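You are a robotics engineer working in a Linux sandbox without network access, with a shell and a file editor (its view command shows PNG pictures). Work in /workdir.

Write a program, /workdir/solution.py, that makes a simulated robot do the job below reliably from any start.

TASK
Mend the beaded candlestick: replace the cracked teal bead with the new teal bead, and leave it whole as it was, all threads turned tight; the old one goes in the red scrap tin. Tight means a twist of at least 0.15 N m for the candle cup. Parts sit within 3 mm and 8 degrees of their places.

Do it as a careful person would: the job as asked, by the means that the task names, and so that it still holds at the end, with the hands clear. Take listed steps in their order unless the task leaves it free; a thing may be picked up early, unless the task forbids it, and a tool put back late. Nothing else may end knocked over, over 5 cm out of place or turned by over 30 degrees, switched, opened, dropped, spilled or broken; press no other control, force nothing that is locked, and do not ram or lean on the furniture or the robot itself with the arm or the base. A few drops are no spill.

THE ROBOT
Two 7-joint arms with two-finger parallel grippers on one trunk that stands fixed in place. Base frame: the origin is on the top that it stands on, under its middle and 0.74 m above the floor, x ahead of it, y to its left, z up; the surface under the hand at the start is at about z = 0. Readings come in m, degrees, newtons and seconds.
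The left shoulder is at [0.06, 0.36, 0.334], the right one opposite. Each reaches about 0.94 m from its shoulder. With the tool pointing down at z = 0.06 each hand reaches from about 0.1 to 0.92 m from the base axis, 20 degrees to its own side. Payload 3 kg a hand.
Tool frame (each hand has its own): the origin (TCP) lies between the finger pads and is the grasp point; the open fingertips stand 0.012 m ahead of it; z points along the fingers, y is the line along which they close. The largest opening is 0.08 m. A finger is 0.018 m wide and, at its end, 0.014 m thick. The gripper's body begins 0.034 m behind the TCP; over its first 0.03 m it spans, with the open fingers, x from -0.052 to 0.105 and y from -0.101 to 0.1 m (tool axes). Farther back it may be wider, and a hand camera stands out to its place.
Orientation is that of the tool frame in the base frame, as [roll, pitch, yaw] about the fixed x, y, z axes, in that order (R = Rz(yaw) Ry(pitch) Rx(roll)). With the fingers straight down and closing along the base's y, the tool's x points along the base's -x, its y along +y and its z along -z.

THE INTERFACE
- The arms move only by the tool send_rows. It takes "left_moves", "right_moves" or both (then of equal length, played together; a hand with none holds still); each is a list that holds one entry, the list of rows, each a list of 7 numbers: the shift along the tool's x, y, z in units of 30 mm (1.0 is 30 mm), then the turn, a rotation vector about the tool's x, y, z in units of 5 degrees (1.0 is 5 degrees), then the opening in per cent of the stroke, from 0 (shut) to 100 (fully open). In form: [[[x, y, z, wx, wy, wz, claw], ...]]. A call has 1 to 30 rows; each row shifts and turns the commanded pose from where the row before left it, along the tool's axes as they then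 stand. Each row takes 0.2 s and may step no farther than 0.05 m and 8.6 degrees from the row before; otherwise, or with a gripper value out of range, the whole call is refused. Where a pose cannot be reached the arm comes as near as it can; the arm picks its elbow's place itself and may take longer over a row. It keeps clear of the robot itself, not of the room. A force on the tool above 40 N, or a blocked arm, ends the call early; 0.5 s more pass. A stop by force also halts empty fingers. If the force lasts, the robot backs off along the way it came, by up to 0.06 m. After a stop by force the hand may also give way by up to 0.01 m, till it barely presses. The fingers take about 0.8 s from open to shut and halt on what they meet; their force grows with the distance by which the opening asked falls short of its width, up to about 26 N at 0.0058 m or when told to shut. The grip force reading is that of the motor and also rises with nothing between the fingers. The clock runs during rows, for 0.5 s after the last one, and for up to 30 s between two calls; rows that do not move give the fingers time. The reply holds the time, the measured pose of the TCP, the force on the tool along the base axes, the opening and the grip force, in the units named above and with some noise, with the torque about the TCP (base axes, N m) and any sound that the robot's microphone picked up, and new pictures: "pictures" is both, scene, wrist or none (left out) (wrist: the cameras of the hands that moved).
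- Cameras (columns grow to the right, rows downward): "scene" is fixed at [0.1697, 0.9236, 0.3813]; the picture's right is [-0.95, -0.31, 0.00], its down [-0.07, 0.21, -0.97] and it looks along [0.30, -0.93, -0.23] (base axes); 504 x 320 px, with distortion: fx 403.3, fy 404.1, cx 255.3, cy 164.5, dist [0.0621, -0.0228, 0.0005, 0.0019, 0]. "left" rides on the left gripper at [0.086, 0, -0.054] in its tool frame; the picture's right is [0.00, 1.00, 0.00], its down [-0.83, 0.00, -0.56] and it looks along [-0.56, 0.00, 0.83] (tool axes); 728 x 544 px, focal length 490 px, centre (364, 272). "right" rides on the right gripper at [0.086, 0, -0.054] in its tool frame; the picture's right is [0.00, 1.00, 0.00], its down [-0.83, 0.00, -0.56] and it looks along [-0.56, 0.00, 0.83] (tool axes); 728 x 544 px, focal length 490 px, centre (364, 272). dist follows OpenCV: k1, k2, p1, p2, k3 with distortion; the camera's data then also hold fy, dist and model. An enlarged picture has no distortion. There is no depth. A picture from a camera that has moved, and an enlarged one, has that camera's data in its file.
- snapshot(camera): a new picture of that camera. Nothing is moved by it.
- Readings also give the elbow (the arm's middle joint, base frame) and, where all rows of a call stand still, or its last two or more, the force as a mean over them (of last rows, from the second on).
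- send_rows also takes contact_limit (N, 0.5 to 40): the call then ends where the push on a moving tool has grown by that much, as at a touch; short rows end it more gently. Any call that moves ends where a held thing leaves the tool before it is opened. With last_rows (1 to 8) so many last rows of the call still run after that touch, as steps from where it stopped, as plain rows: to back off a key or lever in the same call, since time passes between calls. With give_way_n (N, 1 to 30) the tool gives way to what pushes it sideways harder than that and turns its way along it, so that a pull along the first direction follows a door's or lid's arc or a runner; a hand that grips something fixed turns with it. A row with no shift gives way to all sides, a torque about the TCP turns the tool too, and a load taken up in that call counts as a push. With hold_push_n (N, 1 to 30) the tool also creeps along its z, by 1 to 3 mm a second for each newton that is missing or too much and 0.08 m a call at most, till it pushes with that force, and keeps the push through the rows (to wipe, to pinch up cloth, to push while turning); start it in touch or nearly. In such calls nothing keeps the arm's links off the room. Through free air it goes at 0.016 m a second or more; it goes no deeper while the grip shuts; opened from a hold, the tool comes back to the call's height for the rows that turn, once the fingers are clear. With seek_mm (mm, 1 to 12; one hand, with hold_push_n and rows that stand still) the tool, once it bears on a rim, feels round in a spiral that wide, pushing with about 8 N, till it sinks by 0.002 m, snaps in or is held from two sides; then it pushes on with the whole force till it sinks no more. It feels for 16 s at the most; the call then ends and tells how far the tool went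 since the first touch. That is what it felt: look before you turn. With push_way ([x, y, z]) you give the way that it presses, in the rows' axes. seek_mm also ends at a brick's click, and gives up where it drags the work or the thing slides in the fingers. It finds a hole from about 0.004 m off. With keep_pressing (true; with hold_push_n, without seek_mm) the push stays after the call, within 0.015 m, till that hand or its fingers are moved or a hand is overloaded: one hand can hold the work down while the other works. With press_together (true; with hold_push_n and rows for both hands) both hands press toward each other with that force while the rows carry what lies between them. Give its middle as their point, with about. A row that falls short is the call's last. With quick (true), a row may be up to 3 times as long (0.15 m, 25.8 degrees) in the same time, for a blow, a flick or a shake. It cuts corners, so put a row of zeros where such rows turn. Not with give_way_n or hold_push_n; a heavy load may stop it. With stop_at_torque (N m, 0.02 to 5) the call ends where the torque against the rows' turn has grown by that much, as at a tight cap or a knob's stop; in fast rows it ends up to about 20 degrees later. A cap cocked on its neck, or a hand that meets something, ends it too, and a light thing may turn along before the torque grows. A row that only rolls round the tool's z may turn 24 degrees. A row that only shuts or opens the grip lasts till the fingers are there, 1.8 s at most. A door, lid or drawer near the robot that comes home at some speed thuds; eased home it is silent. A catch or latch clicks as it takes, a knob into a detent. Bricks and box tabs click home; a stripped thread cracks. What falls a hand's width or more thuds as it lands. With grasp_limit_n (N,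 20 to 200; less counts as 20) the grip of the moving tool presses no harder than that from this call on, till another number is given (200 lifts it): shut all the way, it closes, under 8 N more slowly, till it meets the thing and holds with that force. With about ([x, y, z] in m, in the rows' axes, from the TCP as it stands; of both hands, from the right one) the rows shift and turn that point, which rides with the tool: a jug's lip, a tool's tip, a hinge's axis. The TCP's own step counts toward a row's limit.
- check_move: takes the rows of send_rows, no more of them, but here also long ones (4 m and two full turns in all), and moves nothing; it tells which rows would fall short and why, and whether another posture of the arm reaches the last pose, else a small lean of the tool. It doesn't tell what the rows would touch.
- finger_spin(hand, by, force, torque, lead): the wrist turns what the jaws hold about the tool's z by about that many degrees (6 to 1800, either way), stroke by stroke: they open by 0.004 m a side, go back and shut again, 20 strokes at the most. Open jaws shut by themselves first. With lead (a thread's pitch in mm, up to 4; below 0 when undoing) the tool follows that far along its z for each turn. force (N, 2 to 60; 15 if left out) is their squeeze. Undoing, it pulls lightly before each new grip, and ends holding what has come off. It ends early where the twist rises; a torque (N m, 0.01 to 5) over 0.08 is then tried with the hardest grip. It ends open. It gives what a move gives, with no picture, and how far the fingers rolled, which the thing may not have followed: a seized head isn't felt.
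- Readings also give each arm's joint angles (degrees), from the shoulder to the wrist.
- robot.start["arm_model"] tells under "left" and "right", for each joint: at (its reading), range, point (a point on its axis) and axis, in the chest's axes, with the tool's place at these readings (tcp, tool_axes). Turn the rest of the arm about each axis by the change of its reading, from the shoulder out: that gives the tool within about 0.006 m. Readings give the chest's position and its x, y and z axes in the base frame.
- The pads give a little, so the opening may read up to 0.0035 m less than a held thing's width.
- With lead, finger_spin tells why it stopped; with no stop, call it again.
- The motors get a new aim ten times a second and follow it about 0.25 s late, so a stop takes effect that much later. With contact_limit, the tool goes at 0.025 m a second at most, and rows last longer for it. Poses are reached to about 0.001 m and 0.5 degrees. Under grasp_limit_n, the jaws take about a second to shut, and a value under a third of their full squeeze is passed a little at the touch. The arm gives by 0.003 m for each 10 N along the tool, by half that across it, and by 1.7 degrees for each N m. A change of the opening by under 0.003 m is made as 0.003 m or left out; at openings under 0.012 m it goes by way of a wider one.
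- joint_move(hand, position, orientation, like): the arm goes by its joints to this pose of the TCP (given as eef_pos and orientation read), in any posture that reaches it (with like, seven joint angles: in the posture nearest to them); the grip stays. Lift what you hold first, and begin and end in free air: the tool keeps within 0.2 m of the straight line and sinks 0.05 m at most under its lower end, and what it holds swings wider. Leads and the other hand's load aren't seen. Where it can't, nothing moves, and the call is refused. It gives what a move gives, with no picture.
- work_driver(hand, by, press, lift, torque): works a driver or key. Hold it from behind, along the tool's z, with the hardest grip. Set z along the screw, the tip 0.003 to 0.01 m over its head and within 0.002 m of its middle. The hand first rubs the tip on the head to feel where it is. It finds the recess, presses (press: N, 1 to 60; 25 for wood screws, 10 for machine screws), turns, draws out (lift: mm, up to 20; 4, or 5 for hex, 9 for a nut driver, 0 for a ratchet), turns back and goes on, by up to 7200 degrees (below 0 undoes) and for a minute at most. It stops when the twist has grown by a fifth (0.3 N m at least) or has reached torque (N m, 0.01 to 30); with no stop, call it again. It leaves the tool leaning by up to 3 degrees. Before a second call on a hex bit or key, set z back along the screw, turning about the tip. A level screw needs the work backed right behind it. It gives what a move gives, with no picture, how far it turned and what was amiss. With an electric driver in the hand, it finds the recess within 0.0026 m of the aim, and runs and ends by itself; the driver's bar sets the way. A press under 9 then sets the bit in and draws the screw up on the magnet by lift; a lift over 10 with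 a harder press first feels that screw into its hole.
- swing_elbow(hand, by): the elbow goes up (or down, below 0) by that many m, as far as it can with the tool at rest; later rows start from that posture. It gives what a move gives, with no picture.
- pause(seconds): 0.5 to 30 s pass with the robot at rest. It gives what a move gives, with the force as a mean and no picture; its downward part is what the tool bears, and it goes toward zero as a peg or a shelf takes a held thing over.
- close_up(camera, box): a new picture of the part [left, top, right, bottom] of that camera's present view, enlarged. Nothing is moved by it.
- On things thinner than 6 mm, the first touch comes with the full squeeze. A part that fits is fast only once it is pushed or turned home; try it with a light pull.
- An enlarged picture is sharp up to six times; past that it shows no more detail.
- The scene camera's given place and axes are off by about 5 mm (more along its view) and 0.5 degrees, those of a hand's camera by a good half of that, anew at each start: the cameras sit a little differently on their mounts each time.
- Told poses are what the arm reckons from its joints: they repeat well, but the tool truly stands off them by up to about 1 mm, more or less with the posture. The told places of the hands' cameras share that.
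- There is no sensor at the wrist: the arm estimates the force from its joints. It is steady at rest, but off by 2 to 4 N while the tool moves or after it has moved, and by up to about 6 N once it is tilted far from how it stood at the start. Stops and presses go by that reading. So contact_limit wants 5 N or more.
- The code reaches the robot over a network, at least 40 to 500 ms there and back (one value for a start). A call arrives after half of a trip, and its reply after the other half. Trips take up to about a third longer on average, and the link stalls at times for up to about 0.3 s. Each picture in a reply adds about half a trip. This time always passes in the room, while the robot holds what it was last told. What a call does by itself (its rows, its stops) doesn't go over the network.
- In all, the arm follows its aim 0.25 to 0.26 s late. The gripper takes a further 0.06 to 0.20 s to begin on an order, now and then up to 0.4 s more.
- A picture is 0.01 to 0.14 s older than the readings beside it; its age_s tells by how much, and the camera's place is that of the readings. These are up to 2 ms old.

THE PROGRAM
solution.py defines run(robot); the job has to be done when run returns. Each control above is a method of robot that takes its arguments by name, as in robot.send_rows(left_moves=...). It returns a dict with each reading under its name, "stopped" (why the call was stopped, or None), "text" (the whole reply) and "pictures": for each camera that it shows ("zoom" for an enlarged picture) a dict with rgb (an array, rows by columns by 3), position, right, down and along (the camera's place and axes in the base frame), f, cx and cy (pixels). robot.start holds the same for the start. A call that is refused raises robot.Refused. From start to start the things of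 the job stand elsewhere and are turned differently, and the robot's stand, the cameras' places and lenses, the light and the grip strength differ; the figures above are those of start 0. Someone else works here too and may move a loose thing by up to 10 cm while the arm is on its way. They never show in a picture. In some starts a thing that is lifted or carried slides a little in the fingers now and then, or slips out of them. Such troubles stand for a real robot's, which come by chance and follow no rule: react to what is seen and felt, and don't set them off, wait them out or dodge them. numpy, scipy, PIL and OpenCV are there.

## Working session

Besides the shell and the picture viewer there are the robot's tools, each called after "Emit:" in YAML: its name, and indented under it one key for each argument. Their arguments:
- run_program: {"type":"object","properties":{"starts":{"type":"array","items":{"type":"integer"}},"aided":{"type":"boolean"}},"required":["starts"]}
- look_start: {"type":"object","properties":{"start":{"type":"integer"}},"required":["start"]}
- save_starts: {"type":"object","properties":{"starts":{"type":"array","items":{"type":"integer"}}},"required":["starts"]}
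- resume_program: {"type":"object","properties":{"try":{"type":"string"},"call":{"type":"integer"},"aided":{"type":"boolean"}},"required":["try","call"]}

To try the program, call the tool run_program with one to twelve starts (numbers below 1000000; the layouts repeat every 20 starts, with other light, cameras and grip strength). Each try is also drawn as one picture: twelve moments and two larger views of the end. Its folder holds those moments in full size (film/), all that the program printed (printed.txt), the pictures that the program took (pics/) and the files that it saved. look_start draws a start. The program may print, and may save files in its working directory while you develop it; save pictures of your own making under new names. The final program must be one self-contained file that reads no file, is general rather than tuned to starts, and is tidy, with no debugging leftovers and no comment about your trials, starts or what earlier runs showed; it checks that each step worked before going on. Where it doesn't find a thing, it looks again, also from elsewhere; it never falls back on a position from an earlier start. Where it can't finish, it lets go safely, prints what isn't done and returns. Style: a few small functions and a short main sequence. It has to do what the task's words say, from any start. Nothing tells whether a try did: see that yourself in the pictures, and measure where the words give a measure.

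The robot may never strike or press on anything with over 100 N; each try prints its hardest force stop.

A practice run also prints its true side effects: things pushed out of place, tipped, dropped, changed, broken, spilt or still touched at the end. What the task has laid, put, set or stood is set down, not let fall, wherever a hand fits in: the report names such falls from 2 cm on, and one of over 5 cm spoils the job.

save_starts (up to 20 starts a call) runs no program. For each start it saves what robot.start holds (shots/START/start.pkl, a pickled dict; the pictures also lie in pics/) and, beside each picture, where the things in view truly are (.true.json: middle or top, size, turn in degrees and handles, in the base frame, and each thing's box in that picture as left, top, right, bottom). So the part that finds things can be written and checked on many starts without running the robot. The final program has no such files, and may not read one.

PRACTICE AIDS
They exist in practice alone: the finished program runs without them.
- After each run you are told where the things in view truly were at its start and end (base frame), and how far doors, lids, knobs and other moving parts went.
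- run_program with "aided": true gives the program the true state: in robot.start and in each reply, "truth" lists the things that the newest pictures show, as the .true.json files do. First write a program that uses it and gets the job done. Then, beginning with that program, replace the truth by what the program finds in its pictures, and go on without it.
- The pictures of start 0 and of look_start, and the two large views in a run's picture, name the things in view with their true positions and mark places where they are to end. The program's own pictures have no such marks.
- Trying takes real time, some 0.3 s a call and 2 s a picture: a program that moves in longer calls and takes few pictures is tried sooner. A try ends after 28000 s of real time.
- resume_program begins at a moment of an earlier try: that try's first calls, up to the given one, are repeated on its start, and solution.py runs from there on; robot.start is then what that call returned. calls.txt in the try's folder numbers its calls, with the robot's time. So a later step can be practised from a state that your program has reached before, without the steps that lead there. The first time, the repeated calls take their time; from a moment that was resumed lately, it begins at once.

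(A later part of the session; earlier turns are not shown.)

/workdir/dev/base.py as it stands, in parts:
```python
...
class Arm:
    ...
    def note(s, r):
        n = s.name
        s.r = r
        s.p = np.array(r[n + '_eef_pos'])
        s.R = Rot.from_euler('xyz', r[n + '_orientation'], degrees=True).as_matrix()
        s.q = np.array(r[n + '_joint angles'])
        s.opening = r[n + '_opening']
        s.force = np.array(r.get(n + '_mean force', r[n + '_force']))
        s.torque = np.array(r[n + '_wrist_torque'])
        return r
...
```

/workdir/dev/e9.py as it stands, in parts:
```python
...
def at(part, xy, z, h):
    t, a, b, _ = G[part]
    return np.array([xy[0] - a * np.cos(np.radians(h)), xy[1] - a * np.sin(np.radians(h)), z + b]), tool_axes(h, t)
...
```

```bash
cd /workdir/dev && cat > motion.py <<'EOF'
from dataclasses import dataclass

import cv2
import numpy as np
from scipy.spatial.transform import Rotation as Rot

UP = np.array([0.0, 0.0, 1.0])
MAT_Z = 0.012           # top of the repair board
ROD_TOP = 0.175
TRAVEL_Z = 0.245        # the TCP clears the candlestick here, whatever it holds
SHOULDER = np.array([0.06, -0.36, 0.334])


@dataclass(frozen=True)
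class Part:
    name: str
    colour: str
    radius: float
    height: float
    seat: float         # height of its underside on the rod
    tilt: float         # lean of the hand that lets the rod pass the palm
    rise: float         # TCP over its underside


CUP = Part('candle cup', 'brass', 0.0145, 0.038, 0.164, 0, 0.028)
PAN = Part('drip pan', 'brass', 0.029, 0.011, 0.156, 0, 0.0135)
ORANGE = Part('large orange bead', 'orange', 0.017, 0.028, 0.128, 0, 0.0175)
SPACER = Part('brass spacer', 'brass', 0.013, 0.010, 0.118, 48, 0.0157)
OLD = Part('cracked teal bead', 'teal', 0.024, 0.036, 0.082, 53, 0.0213)
NEW = Part('new teal bead', 'teal', 0.024, 0.036, 0.082, 53, 0.0213)


class Trouble(Exception):
    pass


def tool_axes(heading, tilt):
    """Fingers down and the camera toward `heading`, then the fingers swung that way by `tilt`."""
    return Rot.from_euler('ZY', [heading, -tilt], degrees=True).as_matrix() @ np.diag([1.0, -1.0, -1.0])


def flat(heading):
    return np.array([np.cos(np.radians(heading)), np.sin(np.radians(heading)), 0.0])


def homeward(p):
    """The heading from p to the shoulder: the wrist is at ease with the camera on that side."""
    return 180 + np.degrees(np.arctan2(p[..., 1] - SHOULDER[1], p[..., 0] - SHOULDER[0]))


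class Arm:
    def __init__(self, robot, name):
        self.robot, self.name = robot, name
        self.note(robot.start)
        self.aim, self.aim_axes = self.pos, self.axes
        self.heading = np.degrees(np.arctan2(self.axes[1, 0], self.axes[0, 0])) % 360
        self.tilt = 0.0
        self.claw = 100.0

    def note(self, reply):
        self.reply = reply
        self.pos = np.array(reply[self.name + '_eef_pos'])
        self.axes = Rot.from_euler('xyz', reply[self.name + '_orientation'], degrees=True).as_matrix()
        self.opening = reply[self.name + '_opening']
        self.force = np.array(reply[self.name + '_force'])
        self.twist = reply[self.name + '_wrist_torque'][2]

    def send(self, rows, **options):
        """Plays the rows; tells why they were cut short, if so."""
        for i in range(0, len(rows), 30):
            batch = np.array(rows[i:i + 30], float)
            self.note(self.robot.send_rows(**{self.name + '_moves': [batch.tolist()]}, **options))
            self.claw = batch[-1, 6]
            DBG.moved(self, batch, options)
            if self.reply['stopped']:
                self.aim, self.aim_axes = self.pos, self.axes
                turned = np.degrees(np.arctan2(-self.axes[0, 1], self.axes[1, 1])) + 180
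                self.heading += (turned - self.heading + 180) % 360 - 180
                return self.reply['stopped']
            for row in batch:
                self.aim = self.aim + self.aim_axes @ row[:3] * 0.03
                self.aim_axes = self.aim_axes @ Rot.from_rotvec(row[3:6] * 5, degrees=True).as_matrix()
        return None

    def through(self, stops, step=0.045, **options):
        """Moves through stops given as (position, heading, tilt)."""
        rows, pos, axes = [], self.aim, self.aim_axes
        here = np.r_[pos, self.heading, self.tilt]
        for stop in stops:
            there = np.r_[stop[0], stop[1], stop[2]]
            way = there - here
            count = int(max(np.linalg.norm(way[:3]) / step, np.hypot(*way[3:]) / 7.5)) + 1
            for point in np.linspace(here, there, count + 1)[1:]:
                new_axes = tool_axes(*point[3:])
                turn = Rot.from_matrix(axes.T @ new_axes).as_rotvec(degrees=True)
                rows.append([*(axes.T @ (point[:3] - pos) / 0.03), *(turn / 5), self.claw])
                pos, axes = point[:3], new_axes
            here = there
        self.heading, self.tilt = here[3:]
        return self.send(rows, **options)

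    def to(self, pos, **options):
        return self.through([(pos, self.heading, self.tilt)], **options)

    def travel(self, pos, heading, tilt, **options):
        """Up, across and down; the hand stands upright while it turns far."""
        level = max(TRAVEL_Z, min(self.aim[2], pos[2]))
        start = np.r_[self.aim[:2], max(level, self.aim[2])]
        end = np.r_[pos[:2], max(level, pos[2])]
        stops = [(start, self.heading, self.tilt)]
        if abs(heading - self.heading) > 50 and max(tilt, self.tilt) > 35:
            share = self.tilt / (self.tilt + tilt) * 0.6 + 0.2
            stops.append((start + (end - start) * share, self.heading + (heading - self.heading) * share, 10))
        return self.through(stops + [(end, heading, tilt), (pos, heading, tilt)], **options)

    def grip(self, claw, **options):
        return self.send([[0, 0, 0, 0, 0, 0, claw]], **options)


def hand_spheres(opening):
    """The hand and wrist as spheres (x, y, z, radius) in tool axes."""
    body = [(x, y, z, 0.012) for x in (-0.02, 0.02) for y in np.linspace(-0.092, 0.092, 9) for z in (-0.046, -0.067, -0.088)]
    fingers = [(0, side * (opening / 2 + out), z, radius) for side in (-1, 1)
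               for out, z, radius in ((0.005, 0.002, 0.012), (0.012, -0.02, 0.015))]
    return np.array(body + fingers + [(0.095, 0, -0.065, 0.025), (0.06, 0, -0.08, 0.015),
                                      (0, 0, -0.14, 0.06), (0, 0, -0.22, 0.08)])


def gap(spheres, posts):
    """The least room between spheres (..., n, 4) and upright cylinders (x, y, radius, top)."""
    room = np.full(spheres.shape[:-2], np.inf)
    for x, y, radius, top in posts:
        beside = np.hypot(spheres[..., 0] - x, spheres[..., 1] - y) - radius - spheres[..., 3]
        above = spheres[..., 2] - spheres[..., 3] - top
        room = np.minimum(room, np.maximum(beside, 3 * above).min(-1))
    return room


def placed_spheres(tcp, heading, tilt, opening):
    """The hand's spheres in the base frame for poses (n, 3), (n,)."""
    local = hand_spheres(opening)
    axes = tool_axes(0, tilt)
    spin = Rot.from_euler('z', np.reshape(heading, (-1, 1)), degrees=True).as_matrix()
    centres = tcp[:, None] + np.einsum('nij,kj->nki', spin, local[:, :3] @ axes.T)
    return np.concatenate([centres, np.broadcast_to(local[:, 3:], centres.shape[:2] + (1,))], -1)


ROBOT_POSTS = [(0.06, 0.36, 0.11, 0.7), (0.06, -0.36, 0.11, 0.7), (0.0, 0.0, 0.04, 1.0), (0.02, 0.0, 0.07, 0.12)]


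def rate_poses(tcp, swing, tilt, opening, posts, leaflet_x):
    """How good the poses are, in metres of room; below zero they collide or are out of reach."""
    spheres = placed_spheres(tcp, homeward(tcp) + swing, tilt, opening)
    room = gap(spheres, posts + ROBOT_POSTS)
    to_leaflet = 0.89 * (leaflet_x + 0.5 * spheres[..., 2] - spheres[..., 0]) - spheres[..., 3]
    wrist = spheres[:, -1, :3] - SHOULDER
    low = np.linalg.norm(wrist, axis=1)
    high = np.linalg.norm(wrist + np.outer(TRAVEL_Z - tcp[:, 2], UP), axis=1)
    reach = np.minimum(0.78 - np.maximum(low, high), np.minimum(low, high) - 0.35)
    room = np.minimum(room, to_leaflet.min(-1))
    return np.minimum(np.minimum(room, 0.025), reach / 2) + 0.05 * np.minimum(room, 0.06) - 0.002 * (np.abs(swing - 15) / 120) ** 2


def swings(tilt):
    return np.arange(-135 if tilt > 40 else -90, 136, 15.0)


def open_width(part):
    return min(2 * part.radius + 0.022, 0.08)


class Bench:
    """What is known about where things stand."""

    def __init__(self):
        self.stick = self.tin = self.tin_yaw = self.board = self.board_yaw = self.leaflet_x = None
        self.loose = {}

    def posts(self, without=(), stick=True):
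        posts = [(*at[:2], part.radius, at[2] + part.height) for part, at in self.loose.items() if part not in without]
        if stick:
            posts += [(*self.stick[:2], 0.046, 0.028), (*self.stick[:2], 0.03, 0.205)]
        if 'tin' not in without:
            posts.append((*self.tin[:2], 0.068, 0.04))
        return posts

    def heading_for(self, part, tcp, tilt, on_rod=False, near=None):
        """The best heading for the hand at this point, and its rating."""
        options = swings(tilt)
        rating = rate_poses(np.tile(tcp, (len(options), 1)), options, tilt, open_width(part),
                            self.posts([part], not on_rod), self.leaflet_x)
        headings = homeward(tcp) + options
        best = np.argmax(rating - (0 if near is None else 0.00002 * np.abs(headings - near)))
        return headings[best], rating[best]

    def spot_for(self, part, tilt, others=()):
        """A free spot on the mat; the spots and hand room of the parts that follow are kept free."""
        posts, hands = self.posts([part] + [p for p, _ in others]), []
        for item, lean in sorted([(part, tilt), *others], key=lambda entry: -entry[1]):
            along, across = np.meshgrid(np.arange(-0.255, 0.256, 0.015), np.arange(-0.09, 0.091, 0.015))
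            spots = self.board + np.outer(along, flat(self.board_yaw)) + np.outer(across, flat(self.board_yaw + 90))
            ball = np.c_[spots, np.full(len(spots), item.radius)][:, None]
            room = np.minimum(gap(ball, posts) - 0.008, 0.125 - item.radius - np.abs(across.ravel()))
            for hand in hands:
                room = np.minimum(room, [gap(hand, [(*s[:2], item.radius, MAT_Z + item.height)]) - 0.005 for s in spots])
            spots, room = spots[room > 0], room[room > 0]
            options = swings(lean)
            tcp = np.repeat(spots + UP * item.rise, len(options), 0)
            swing = np.tile(options, len(spots))
            rating = rate_poses(tcp, swing, lean, open_width(item), posts, self.leaflet_x)
            rating = np.minimum(rating, np.repeat(room, len(options)) + 0.005)
            best = np.argmax(rating - 0.01 * np.linalg.norm(tcp - self.stick, axis=1))
            spot, heading = spots[best // len(options)], homeward(tcp[best]) + swing[best]
            if item == part:
                return spot, heading, rating[best]
            posts.append((*spot[:2], item.radius, MAT_Z + item.height))
            hands.append(placed_spheres(tcp[best][None], heading, lean, open_width(item))[0])
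EOF
cat > layouts.py <<'EOF'
import json, numpy as np
BOARD = {}
def layout(i):
    T = {}
    for c in ['scene', 'left', 'right']:
        for t in json.load(open(f'/workdir/shots/{i}/pics/000_{c}.true.json'))['things']:
            T[t['name']] = t
    tin = T.get('red scrap tin') or T['scrap tin']
    bead = T['new teal bead']
    y = np.radians(bead['yaw'])
    # the board from the bead's place on it
    ex, ey = np.array([np.cos(y), np.sin(y)]), np.array([-np.sin(y), np.cos(y)])
    b = np.array(bead['centre'][:2]) + 0.170 * ex + 0.02 * ey
    return dict(stick=T['candlestick foot']['centre'][:2], tin=(tin.get('centre') or tin['top'])[:2], tin_yaw=tin['yaw'], bead=bead['centre'][:2], board=b, board_yaw=bead['yaw'], leaflet=T['candlestick leaflet']['centre'][0] - 0.105, true_board=T.get('repair board', {}).get('centre'))
EOF
cat > plantest.py <<'EOF'
from motion import *
from layouts import layout
import time
for i in range(20):
    L = layout(i); B = Bench(); t0 = time.time()
    P = lambda v: np.r_[v, MAT_Z]
    B.stick, B.tin, B.board, B.board_yaw, B.leaflet_x = P(L['stick']), P(L['tin']), P(L['board']), L['board_yaw'], L['leaflet']
    B.loose[NEW] = P(L['bead'])
    out = []
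    order = [CUP, PAN, ORANGE, SPACER, OLD]
    for k, p in enumerate(order):
        tcp = np.r_[B.stick[:2], p.seat + p.rise]
        h, r = B.heading_for(p, tcp, p.tilt, True)
        s, h2, r2 = B.spot_for(p, p.tilt, [(o, o.tilt) for o in order[k + 1:] if o.tilt > p.tilt])
        B.loose[p] = s
        out.append('%s %d/%d>%d/%d' % (p.name.split()[-2][:3], h - homeward(tcp), r * 1000, h2 - homeward(s), r2 * 1000))
    h, r = B.heading_for(OLD, B.loose[OLD] + UP * .02, 0); out.append('old %d' % (r * 1000)); del B.loose[OLD]
    h, r = B.heading_for(NEW, B.loose[NEW] + UP * .02, 53); out.append('new53 %d' % (r * 1000))
    h, r = B.heading_for(NEW, B.loose[NEW] + UP * .02, 0); out.append('new0 %d' % (r * 1000))
    s, h2, r2 = B.spot_for(NEW, 53); out.append('stage %d' % (r2 * 1000)); del B.loose[NEW]
    for p in order[3::-1]:
        h, r = B.heading_for(p, B.loose[p] + UP * p.rise, p.tilt); out.append('%d' % (r * 1000)); del B.loose[p]
    print(i, ' '.join(out), '%.1fs' % (time.time() - t0), None if L['true_board'] is None else np.round(L['board'] - L['true_board'][:2], 3))
EOF
python3 plantest.py
```

```text
0 can 15/28>90/25 dri 15/28>45/25 ora 15/28>15/13 bra 30/27>135/22 tea 45/26>45/18 old 26 new53 19 new0 16 stage 21 22 19 26 25 0.8s [-0.002 -0.   ]
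1 can 15/28>-45/27 dri 15/28>60/26 ora 15/28>-60/23 bra 15/28>15/26 tea 15/28>75/25 old 23 new53 18 new0 25 stage 26 26 27 26 27 0.8s None
2 can 15/28>0/26 dri 15/28>29/26 ora 15/28>60/26 bra 0/27>135/24 tea 0/27>-120/23 old 2 new53 10 new0 26 stage 23 24 26 26 26 0.7s None
3 can 15/28>-30/27 dri 15/28>0/26 ora 15/28>45/26 bra 15/28>59/25 tea 15/28>15/26 old -18 new53 -7 new0 11 stage 26 26 27 26 27 0.7s None
4 can 15/28>-15/26 dri 15/28>30/25 ora 15/28>-90/20 bra 135/25>30/26 tea 135/25>15/26 old 14 new53 -33 new0 8 stage 26 26 23 26 26 0.7s [0. 0.]
5 can 15/28>-30/25 dri 15/28>-75/23 ora 15/28>15/18 bra 0/27>135/16 tea 0/27>-105/18 old 6 new53 -1 new0 26 stage 25 17 20 25 26 0.7s [-0.001  0.001]
6 can 45/27>-75/23 dri 45/27>60/22 ora 45/27>-30/14 bra -60/27>-120/15 tea -90/26>-135/23 old -5 new53 -9 new0 11 stage 23 20 14 26 23 0.8s [-0.001  0.   ]Traceback (most recent call last):
  File "/workdir/dev/plantest.py", line 5, in <module>
    L = layout(i); B = Bench(); t0 = time.time()
  File "/workdir/dev/layouts.py", line 8, in layout
    tin = T.get('red scrap tin') or T['scrap tin']
                                    ~^^^^^^^^^^^^^
KeyError: 'scrap tin'
```

```bash
cd /workdir/dev && python3 - <<'EOF'
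s = open('motion.py').read()
a = s.index('    def spot_for(')
s = s[:a] + '''    def spot_for(self, part, others=()):
        """A free spot on the mat; the spots and hand room of the leaning grips that follow are kept free."""
        posts, hands = self.posts([part, *others]), []
        along, across = (g.ravel() for g in np.meshgrid(np.arange(-0.255, 0.256, 0.015), np.arange(-0.09, 0.091, 0.015)))
        grid = self.board + np.outer(along, flat(self.board_yaw)) + np.outer(across, flat(self.board_yaw + 90))
        for item in sorted([part, *others], key=lambda p: -p.tilt):
            room = gap(np.c_[grid, np.full(len(grid), item.radius)][:, None], posts) - 0.008
            room = np.minimum(room, np.minimum(0.125 - np.abs(across), 0.285 - np.abs(along)) - item.radius)
            for hand in hands:
                room = np.minimum(room, [gap(hand, [(*s[:2], item.radius, MAT_Z + item.height)]) - 0.005 for s in grid])
            spots, rating = grid[room > 0], room[room > 0] + 0.005
            for tilt in (0, item.tilt) if item.colour == 'teal' else (item.tilt,):
                headings, best = self.rate_headings(spots + UP * item.rise, tilt, open_width(item), posts)
                rating = np.minimum(rating, best)
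            k = np.argmax(rating - 0.01 * np.linalg.norm(spots - self.stick, axis=1))
            if item == part:
                return spots[k], rating[k]
            posts.append((*spots[k][:2], item.radius, MAT_Z + item.height))
            hands.append(placed_spheres(spots[k][None] + UP * item.rise, headings[k], item.tilt, open_width(item))[0])
'''
a = s.index('    def heading_for('); b = s.index('    def spot_for(')
s = s[:a] + '''    def rate_headings(self, points, tilt, opening, posts, near=None):
        """The best heading of the hand at each point, and its rating."""
        options = swings(tilt)
        tcp, swing = np.repeat(points, len(options), 0), np.tile(options, len(points))
        rating = rate_poses(tcp, swing, tilt, opening, posts, self.leaflet_x).reshape(len(points), -1)
        headings = (homeward(tcp) + swing).reshape(rating.shape)
        best = np.arange(len(points)), np.argmax(rating - (0 if near is None else 0.00002 * np.abs(headings - near)), 1)
        return headings[best], rating[best]

    def heading_for(self, part, tcp, tilt, on_rod=False, near=None):
        headings, ratings = self.rate_headings(tcp[None], tilt, open_width(part), self.posts([part], not on_rod), near)
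        return headings[0], ratings[0]

''' + s[b:]
open('motion.py', 'w').write(s)
s = open('layouts.py').read()
s = s.replace("T['scrap tin']", "T.get('scrap tin') or dict(top=[0.35, -0.05], yaw=-91)")
open('layouts.py', 'w').write(s)
s = open('plantest.py').read()
s = s.replace("s, h2, r2 = B.spot_for(p, p.tilt, [(o, o.tilt) for o in order[k + 1:] if o.tilt > p.tilt])", "s, r2 = B.spot_for(p, [o for o in order[k + 1:] if o.tilt > p.tilt]); h2, r2 = B.heading_for(p, s + UP * p.rise, p.tilt)").replace("s, h2, r2 = B.spot_for(NEW, 53)", "s, r2 = B.spot_for(NEW)")
open('plantest.py', 'w').write(s)
EOF
python3 plantest.py
```

```text
0 can 15/28>90/25 dri 15/28>45/26 ora 15/28>15/19 bra 30/27>135/22 tea 45/26>45/18 old 26 new53 19 new0 16 stage 18 22 19 26 25 0.9s [-0.002 -0.   ]
1 can 15/28>60/27 dri 15/28>-30/26 ora 15/28>15/21 bra 15/28>15/26 tea 15/28>75/25 old 23 new53 14 new0 14 stage 23 26 25 26 27 0.9s None
2 can 15/28>-60/27 dri 15/28>-15/26 ora 15/28>60/26 bra 0/27>-105/24 tea 0/27>30/24 old 27 new53 2 new0 26 stage 24 24 26 26 27 0.9s None
3 can 15/28>45/27 dri 15/28>0/26 ora 15/28>-30/23 bra 15/28>135/22 tea 15/28>-90/21 old 24 new53 7 new0 11 stage 21 24 23 26 27 0.8s None
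4 can 15/28>-15/26 dri 15/28>-15/27 ora 15/28>75/23 bra 135/25>15/26 tea 135/25>60/26 old 27 new53 -33 new0 8 stage 26 26 23 27 26 0.8s [0. 0.]
5 can 15/28>-30/26 dri 15/28>-60/25 ora 15/28>45/17 bra 0/27>135/16 tea 0/27>-105/15 old 21 new53 -1 new0 26 stage 24 17 17 25 26 0.9s [-0.001  0.001]
6 can 45/27>-75/23 dri 45/27>0/26 ora 45/27>-60/16 bra -60/27>-120/19 tea -90/26>-135/20 old 16 new53 -9 new0 11 stage 16 19 16 26 23 0.9s [-0.001  0.   ]
7 can 15/28>-60/25 dri 15/28>60/13 ora 15/28>-15/20 bra 60/27>134/24 tea 60/26>89/25 old 26 new53 -15 new0 24 stage 25 24 20 13 26 0.7s [ 0.001 -0.   ]
8 can 15/28>75/26 dri 15/28>-45/19 ora 15/28>-60/22 bra -60/27>135/23 tea -105/26>75/25 old 27 new53 -19 new0 -16 stage 25 23 22 19 26 0.8s [-0.  0.]
9 can 15/28>0/26 dri 15/28>60/21 ora 15/28>-15/24 bra -45/27>74/18 tea -45/27>-90/24 old 26 new53 -7 new0 -20 stage 24 18 24 21 26 0.9s [-0.001  0.   ]
10 can 15/28>75/25 dri 15/28>-75/26 ora 15/28>-15/23 bra -120/25>30/26 tea -120/24>60/25 old 27 new53 -30 new0 -17 stage 25 26 23 26 25 0.8s [ 0.001 -0.   ]
11 can 15/28>-60/25 dri 15/28>75/21 ora 15/28>59/26 bra 15/28>135/24 tea 15/28>-90/16 old 26 new53 9 new0 26 stage 18 24 26 21 25 0.8s [-0.001 -0.001]
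12 can 15/24>-30/26 dri 15/22>-30/22 ora 15/20>-75/16 bra 0/27>-75/13 tea -15/27>-45/8 old 23 new53 -2 new0 14 stage 15 13 16 22 26 0.8s None
13 can 15/28>-15/27 dri 15/28>15/26 ora 15/28>60/26 bra 30/27>90/25 tea 45/27>60/25 old 26 new53 -8 new0 -9 stage 25 25 26 26 27 0.8s [ 0. -0.]
14 can 0/27>-30/26 dri 0/27>-60/20 ora 0/27>44/19 bra -45/27>-30/17 tea -45/27>30/8 old 22 new53 6 new0 -30 stage 14 17 19 25 26 1.0s None
15 can 15/28>60/26 dri 15/28>30/26 ora 15/28>105/16 bra 15/28>134/24 tea 30/27>-105/22 old 26 new53 -9 new0 14 stage 22 24 16 26 26 0.8s [0. 0.]
16 can 15/28>-75/26 dri 15/28>44/26 ora 15/28>59/25 bra -30/27>60/26 tea -45/27>15/26 old 27 new53 2 new0 -11 stage 26 26 25 26 26 0.9s None
17 can 14/28>-30/27 dri 14/28>-45/24 ora 14/28>-45/21 bra 29/27>15/25 tea 29/27>-120/13 old 20 new53 -4 new0 20 stage 13 25 24 26 27 0.8s [-0.001 -0.   ]
18 can 15/28>-75/20 dri 15/28>-15/26 ora 15/28>-30/16 bra 15/28>-15/19 tea 15/28>60/19 old 21 new53 -18 new0 26 stage 16 19 16 26 22 0.8s None
19 can 15/28>-60/23 dri 15/28>75/27 ora 15/28>15/23 bra -45/27>-135/18 tea -105/26>-120/20 old 26 new53 -19 new0 0 stage 20 18 23 27 24 0.9s None
```

```bash
cd /workdir/dev && python3 - <<'EOF'
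s = open('motion.py').read()
a = s.index('def hand_spheres(')
s = s[:a] + '''def unit(v):
    return v / np.linalg.norm(v, axis=-1, keepdims=True)


def arm_spheres(tcp, heading, tilt, opening):
    """Hand, camera, wrist and forearm as spheres (x, y, z, radius) for poses (n, 3), (n,); the last is the wrist's middle."""
    body = [(x, y, z, 0.012) for x in (-0.02, 0.02) for y in np.linspace(-0.092, 0.092, 9) for z in (-0.046, -0.067, -0.088)]
    fingers = [(0, side * (opening / 2 + out), z, radius) for side in (-1, 1)
               for out, z, radius in ((0.005, 0.002, 0.012), (0.012, -0.02, 0.015))]
    rest = [(0.095, 0, -0.065, 0.025), (0.06, 0, -0.08, 0.015), (0.045, 0.045, -0.125, 0.03), (0.045, -0.045, -0.125, 0.03),
            (0, 0, -0.13, 0.05), (0, 0, -0.25, 0.055), (0, 0, -0.207, 0.06)]
    local = np.array(body + fingers + rest)
    axes = Rot.from_euler('z', np.reshape(heading, (-1, 1)), degrees=True).as_matrix() @ tool_axes(0, tilt)
    centres = tcp[:, None] + local[:, :3] @ axes.transpose(0, 2, 1)
    wrist, along = centres[:, -1], axes[:, :, 2]
    to_elbow = unit(0.55 * (SHOULDER - wrist) + 0.22 * UP)
    joint = wrist + 0.088 * unit(to_elbow - along * np.sum(to_elbow * along, 1, keepdims=True))
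    centres = np.concatenate([np.stack([joint, joint + 0.08 * to_elbow], 1), centres], 1)
    radii = np.broadcast_to(np.r_[0.06, 0.075, local[:, 3]], centres.shape[:2])
    return np.dstack([centres, radii])


def gap(spheres, posts):
    """The least room between spheres (..., n, 4) and upright cylinders (x, y, radius, top)."""
    room = np.full(spheres.shape[:-2], np.inf)
    for x, y, radius, top in posts:
        beside = np.hypot(spheres[..., 0] - x, spheres[..., 1] - y) - radius - spheres[..., 3]
        above = spheres[..., 2] - spheres[..., 3] - top
        room = np.minimum(room, np.maximum(beside, 2 * above).min(-1))
    return room


ROBOT_POSTS = [(0.06, 0.36, 0.11, 0.7), (0.06, -0.36, 0.11, 0.7), (0.0, 0.0, 0.04, 1.0), (0.02, 0.0, 0.07, 0.12)]


def rate_poses(tcp, heading, tilt, opening, posts, leaflet_x):
    """How good the poses are, about in metres of room; below zero they collide or are out of reach."""
    spheres = arm_spheres(tcp, heading, tilt, opening)
    to_leaflet = 0.89 * (leaflet_x + 0.5 * spheres[..., 2] - spheres[..., 0]) - spheres[..., 3]
    room = np.minimum(gap(spheres, posts + ROBOT_POSTS), to_leaflet.min(-1))
    wrist = spheres[:, -1, :3] - SHOULDER
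    spans = np.linalg.norm([wrist, wrist + np.outer(TRAVEL_Z - tcp[:, 2], UP)], axis=2)
    reach = np.minimum(0.785 - spans.max(0), spans.min(0) - 0.35)
    strain = ((heading - homeward(tcp) - 15) / 120) ** 2
    return np.minimum(np.minimum(room, 0.025), reach / 2) + 0.05 * np.minimum(room, 0.06) - 0.002 * strain


def open_width(part):
    return min(2 * part.radius + 0.02, 0.08)


class Bench:
    """What is known about where things stand."""

    def __init__(self):
        self.stick = self.tin = self.tin_yaw = self.board = self.board_yaw = self.leaflet_x = None
        self.loose = {}
        self.stack = [OLD, SPACER, ORANGE, PAN, CUP]

    def posts(self, without=()):
        posts = [(*at[:2], part.radius, at[2] + part.height) for part, at in self.loose.items() if part not in without]
        if 'stick' not in without:
            shape = [(0.046, 0.028), (0.022, 0.082), (0.005, ROD_TOP)] + [(p.radius, p.seat + p.height) for p in self.stack]
            posts += [(*self.stick[:2], *entry) for entry in shape]
        if 'tin' not in without:
            posts.append((*self.tin[:2], 0.068, 0.04))
        return posts

    def best_headings(self, part, points, tilt, posts, near=None):
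        """The best heading of the hand for the part at each point, and its rating."""
        swings = np.arange(-135, 136, 15) if tilt > 30 else np.arange(-90, 181, 15)
        headings = homeward(points)[:, None] + swings
        rating = rate_poses(np.repeat(points + UP * part.rise, len(swings), 0), headings.ravel(), tilt,
                            open_width(part), posts, self.leaflet_x).reshape(headings.shape)
        best = np.arange(len(points)), np.argmax(rating - (0 if near is None else 0.00002 * np.abs(headings - near)), 1)
        return headings[best], rating[best]

    def heading_for(self, part, point, tilt, without=(), near=None):
        headings, ratings = self.best_headings(part, point[None], tilt, self.posts([part, *without]), near)
        return headings[0], ratings[0]

    def spot_for(self, part, tilts, following=()):
        """A free spot on the mat for grips with these leans; it leaves room for the parts that follow."""
        posts, hands = self.posts([part, *following]), []
        along, across = (g.ravel() for g in np.meshgrid(np.arange(-0.255, 0.256, 0.015), np.arange(-0.09, 0.091, 0.015)))
        grid = self.board + np.outer(along, flat(self.board_yaw)) + np.outer(across, flat(self.board_yaw + 90))
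        for item in [*following, part]:
            room = gap(np.c_[grid, np.full(len(grid), item.radius)][:, None], posts) - 0.008
            room = np.minimum(room, np.minimum(0.125 - np.abs(across), 0.285 - np.abs(along)) - item.radius)
            for hand in hands:
                room = np.minimum(room, [gap(hand, [(*s[:2], item.radius, MAT_Z + item.height)]) - 0.005 for s in grid])
            spots, rating = grid[room > 0], room[room > 0] + 0.005
            for tilt in tilts if item == part else (0, item.tilt):
                headings, best = self.best_headings(item, spots, tilt, posts)
                rating = np.minimum(rating, best)
            k = np.argmax(rating - 0.01 * np.linalg.norm(spots - self.stick, axis=1))
            posts.append((*spots[k][:2], item.radius, MAT_Z + item.height))
            hands.append(arm_spheres(spots[k][None] + UP * item.rise, headings[k], tilt, open_width(item))[0])
        return spots[k], rating[k]
'''
open('motion.py', 'w').write(s)
EOF
cat > plantest.py <<'EOF'
from motion import *
from layouts import layout
import time
for i in range(20):
    L = layout(i); B = Bench(); t0 = time.time()
    P = lambda v: np.r_[v, MAT_Z]
    B.stick, B.tin, B.board, B.board_yaw, B.leaflet_x = P(L['stick']), P(L['tin']), P(L['board']), L['board_yaw'], L['leaflet']
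    B.loose[NEW] = P(L['bead'])
    out = []
    order = [CUP, PAN, ORANGE, SPACER, OLD]
    for k, p in enumerate(order):
        tcp = np.r_[B.stick[:2], p.seat]
        h, r = B.heading_for(p, tcp, p.tilt, ['stick']); B.stack.pop()
        s, r2 = B.spot_for(p, {p.tilt, 0} if p == OLD else [p.tilt], [o for o in B.stack if o.tilt > p.tilt]); h2, r2 = B.heading_for(p, s, p.tilt)
        B.loose[p] = s
        out.append('%s %d/%d>%d/%d' % (p.name.split()[-2][:3], h - homeward(tcp), r * 1000, h2 - homeward(s), r2 * 1000))
    h, r = B.heading_for(OLD, B.loose[OLD], 0); out.append('old %d' % (r * 1000)); del B.loose[OLD]
    out.append('new ' + str({t: int(1000 * B.heading_for(NEW, B.loose[NEW], t)[1]) for t in (53, 0, 25, -15)}))
    s, r2 = B.spot_for(NEW, (0, 53)); out.append('stage %d' % (r2 * 1000)); del B.loose[NEW]; B.stack.append(NEW)
    for p in order[3::-1]:
        h, r = B.heading_for(p, B.loose[p], p.tilt); out.append('%d' % (r * 1000)); del B.loose[p]; B.stack.append(p)
    print(i, ' '.join(out), '%.1fs' % (time.time() - t0))
EOF
python3 plantest.py
```

```text
0 can 15/28>45/26 dri 15/28>105/21 ora 15/28>44/15 bra 15/28>120/23 tea 30/27>15/18 old 26 new {53: -4, 0: 19, 25: 14, -15: 26} stage 18 23 15 25 26 1.2s
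1 can 15/28>45/27 dri 15/28>-15/19 ora 15/28>-30/26 bra 15/28>30/18 tea 15/28>0/21 old 25 new {53: 11, 0: 26, 25: 25, -15: 26} stage 25 18 26 19 27 1.2s
2 can 15/28>44/27 dri 15/28>74/25 ora 15/28>45/26 bra 15/28>-15/26 tea 15/28>30/26 old 26 new {53: 15, 0: 11, 25: 26, -15: 16} stage 26 26 27 26 27 1.2s
3 can 15/28>29/26 dri 15/28>-45/26 ora 15/28>-30/23 bra 15/28>-15/14 tea 15/28>-90/25 old 22 new {53: 8, 0: 10, 25: 9, -15: 18} stage 22 21 23 26 26 1.1s
4 can 15/28>-30/26 dri 15/28>45/17 ora 15/28>90/24 bra 135/26>0/26 tea 135/26>60/26 old 27 new {53: -27, 0: 15, 25: 7, -15: 13} stage 26 26 26 17 26 1.1s
5 can 15/28>75/25 dri 15/28>29/26 ora 15/28>0/22 bra 15/28>75/15 tea 15/28>-105/18 old 26 new {53: -5, 0: 11, 25: 24, -15: 22} stage 18 15 23 26 25 1.1s
6 can 45/27>90/25 dri 45/27>89/26 ora 45/27>0/20 bra -60/27>-135/14 tea -60/27>-135/20 old 26 new {53: -1, 0: 11, 25: 0, -15: 1} stage 20 14 20 26 25 1.2s
7 can 15/28>30/26 dri 15/28>90/15 ora 15/28>60/23 bra 60/27>74/23 tea 60/27>119/25 old 25 new {53: -6, 0: 26, 25: 20, -15: 17} stage 25 23 24 15 26 1.0s
8 can 15/28>75/25 dri 15/28>165/17 ora 15/28>-60/21 bra -45/27>15/26 tea -90/26>90/25 old 27 new {53: -13, 0: 5, 25: 10, -15: 9} stage 25 26 21 17 25 1.1s
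9 can 15/28>89/26 dri 15/28>0/22 ora 15/28>0/21 bra -30/27>75/25 tea -45/27>-90/25 old 26 new {53: -6, 0: 8, 25: 10, -15: 21} stage 25 25 21 22 26 1.0s
10 can 15/28>0/26 dri 15/28>0/22 ora 15/28>-75/16 bra -105/25>15/26 tea 135/25>60/26 old 27 new {53: -23, 0: 14, 25: 2, -15: 0} stage 26 26 16 24 26 1.1s
11 can 15/28>75/25 dri 15/28>-45/25 ora 15/28>60/26 bra 15/28>120/14 tea 15/28>-105/20 old 27 new {53: 10, 0: 15, 25: 23, -15: 23} stage 20 14 26 26 25 1.1s
12 can 15/22>-30/26 dri 15/21>45/14 ora 15/20>90/17 bra 0/27>30/22 tea -15/27>-45/11 old 11 new {53: -2, 0: 20, 25: 7, -15: 13} stage 11 22 17 26 26 1.1s
13 can 15/28>0/26 dri 15/28>45/24 ora 15/28>30/26 bra 15/28>120/24 tea 30/27>45/26 old 27 new {53: 5, 0: 16, 25: 22, -15: 23} stage 26 24 26 26 26 1.2s
14 can 15/20>75/14 dri 15/20>45/19 ora 15/19>-30/22 bra -45/27>-15/11 tea -45/27>0/8 old 15 new {53: 6, 0: 8, 25: 7, -15: 6} stage 16 11 22 19 14 1.3s
15 can 15/28>59/26 dri 15/28>15/26 ora 15/28>0/20 bra 15/28>120/21 tea 15/28>45/26 old 26 new {53: -7, 0: 10, 25: 12, -15: 5} stage 26 21 20 26 26 1.2s
16 can 15/28>89/26 dri 15/28>44/26 ora 15/28>0/26 bra -15/27>60/26 tea -30/27>15/26 old 27 new {53: 2, 0: 9, 25: 16, -15: 19} stage 26 26 26 26 26 1.2s
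17 can 14/28>-75/21 dri 14/28>-30/26 ora 14/28>75/15 bra 29/27>15/20 tea 29/27>0/17 old 24 new {53: 5, 0: 19, 25: 13, -15: 14} stage 16 20 21 26 21 1.2s
18 can 15/28>-15/25 dri 15/28>0/19 ora 15/28>90/13 bra 15/28>60/20 tea 15/28>-30/20 old 26 new {53: 2, 0: 26, 25: 2, -15: 26} stage 20 20 13 19 25 1.2s
19 can 15/28>135/23 dri 15/28>45/26 ora 15/28>-15/26 bra -30/27>15/18 tea -45/27>45/20 old 26 new {53: -14, 0: 10, 25: 7, -15: 15} stage 20 18 26 26 23 1.2s
```

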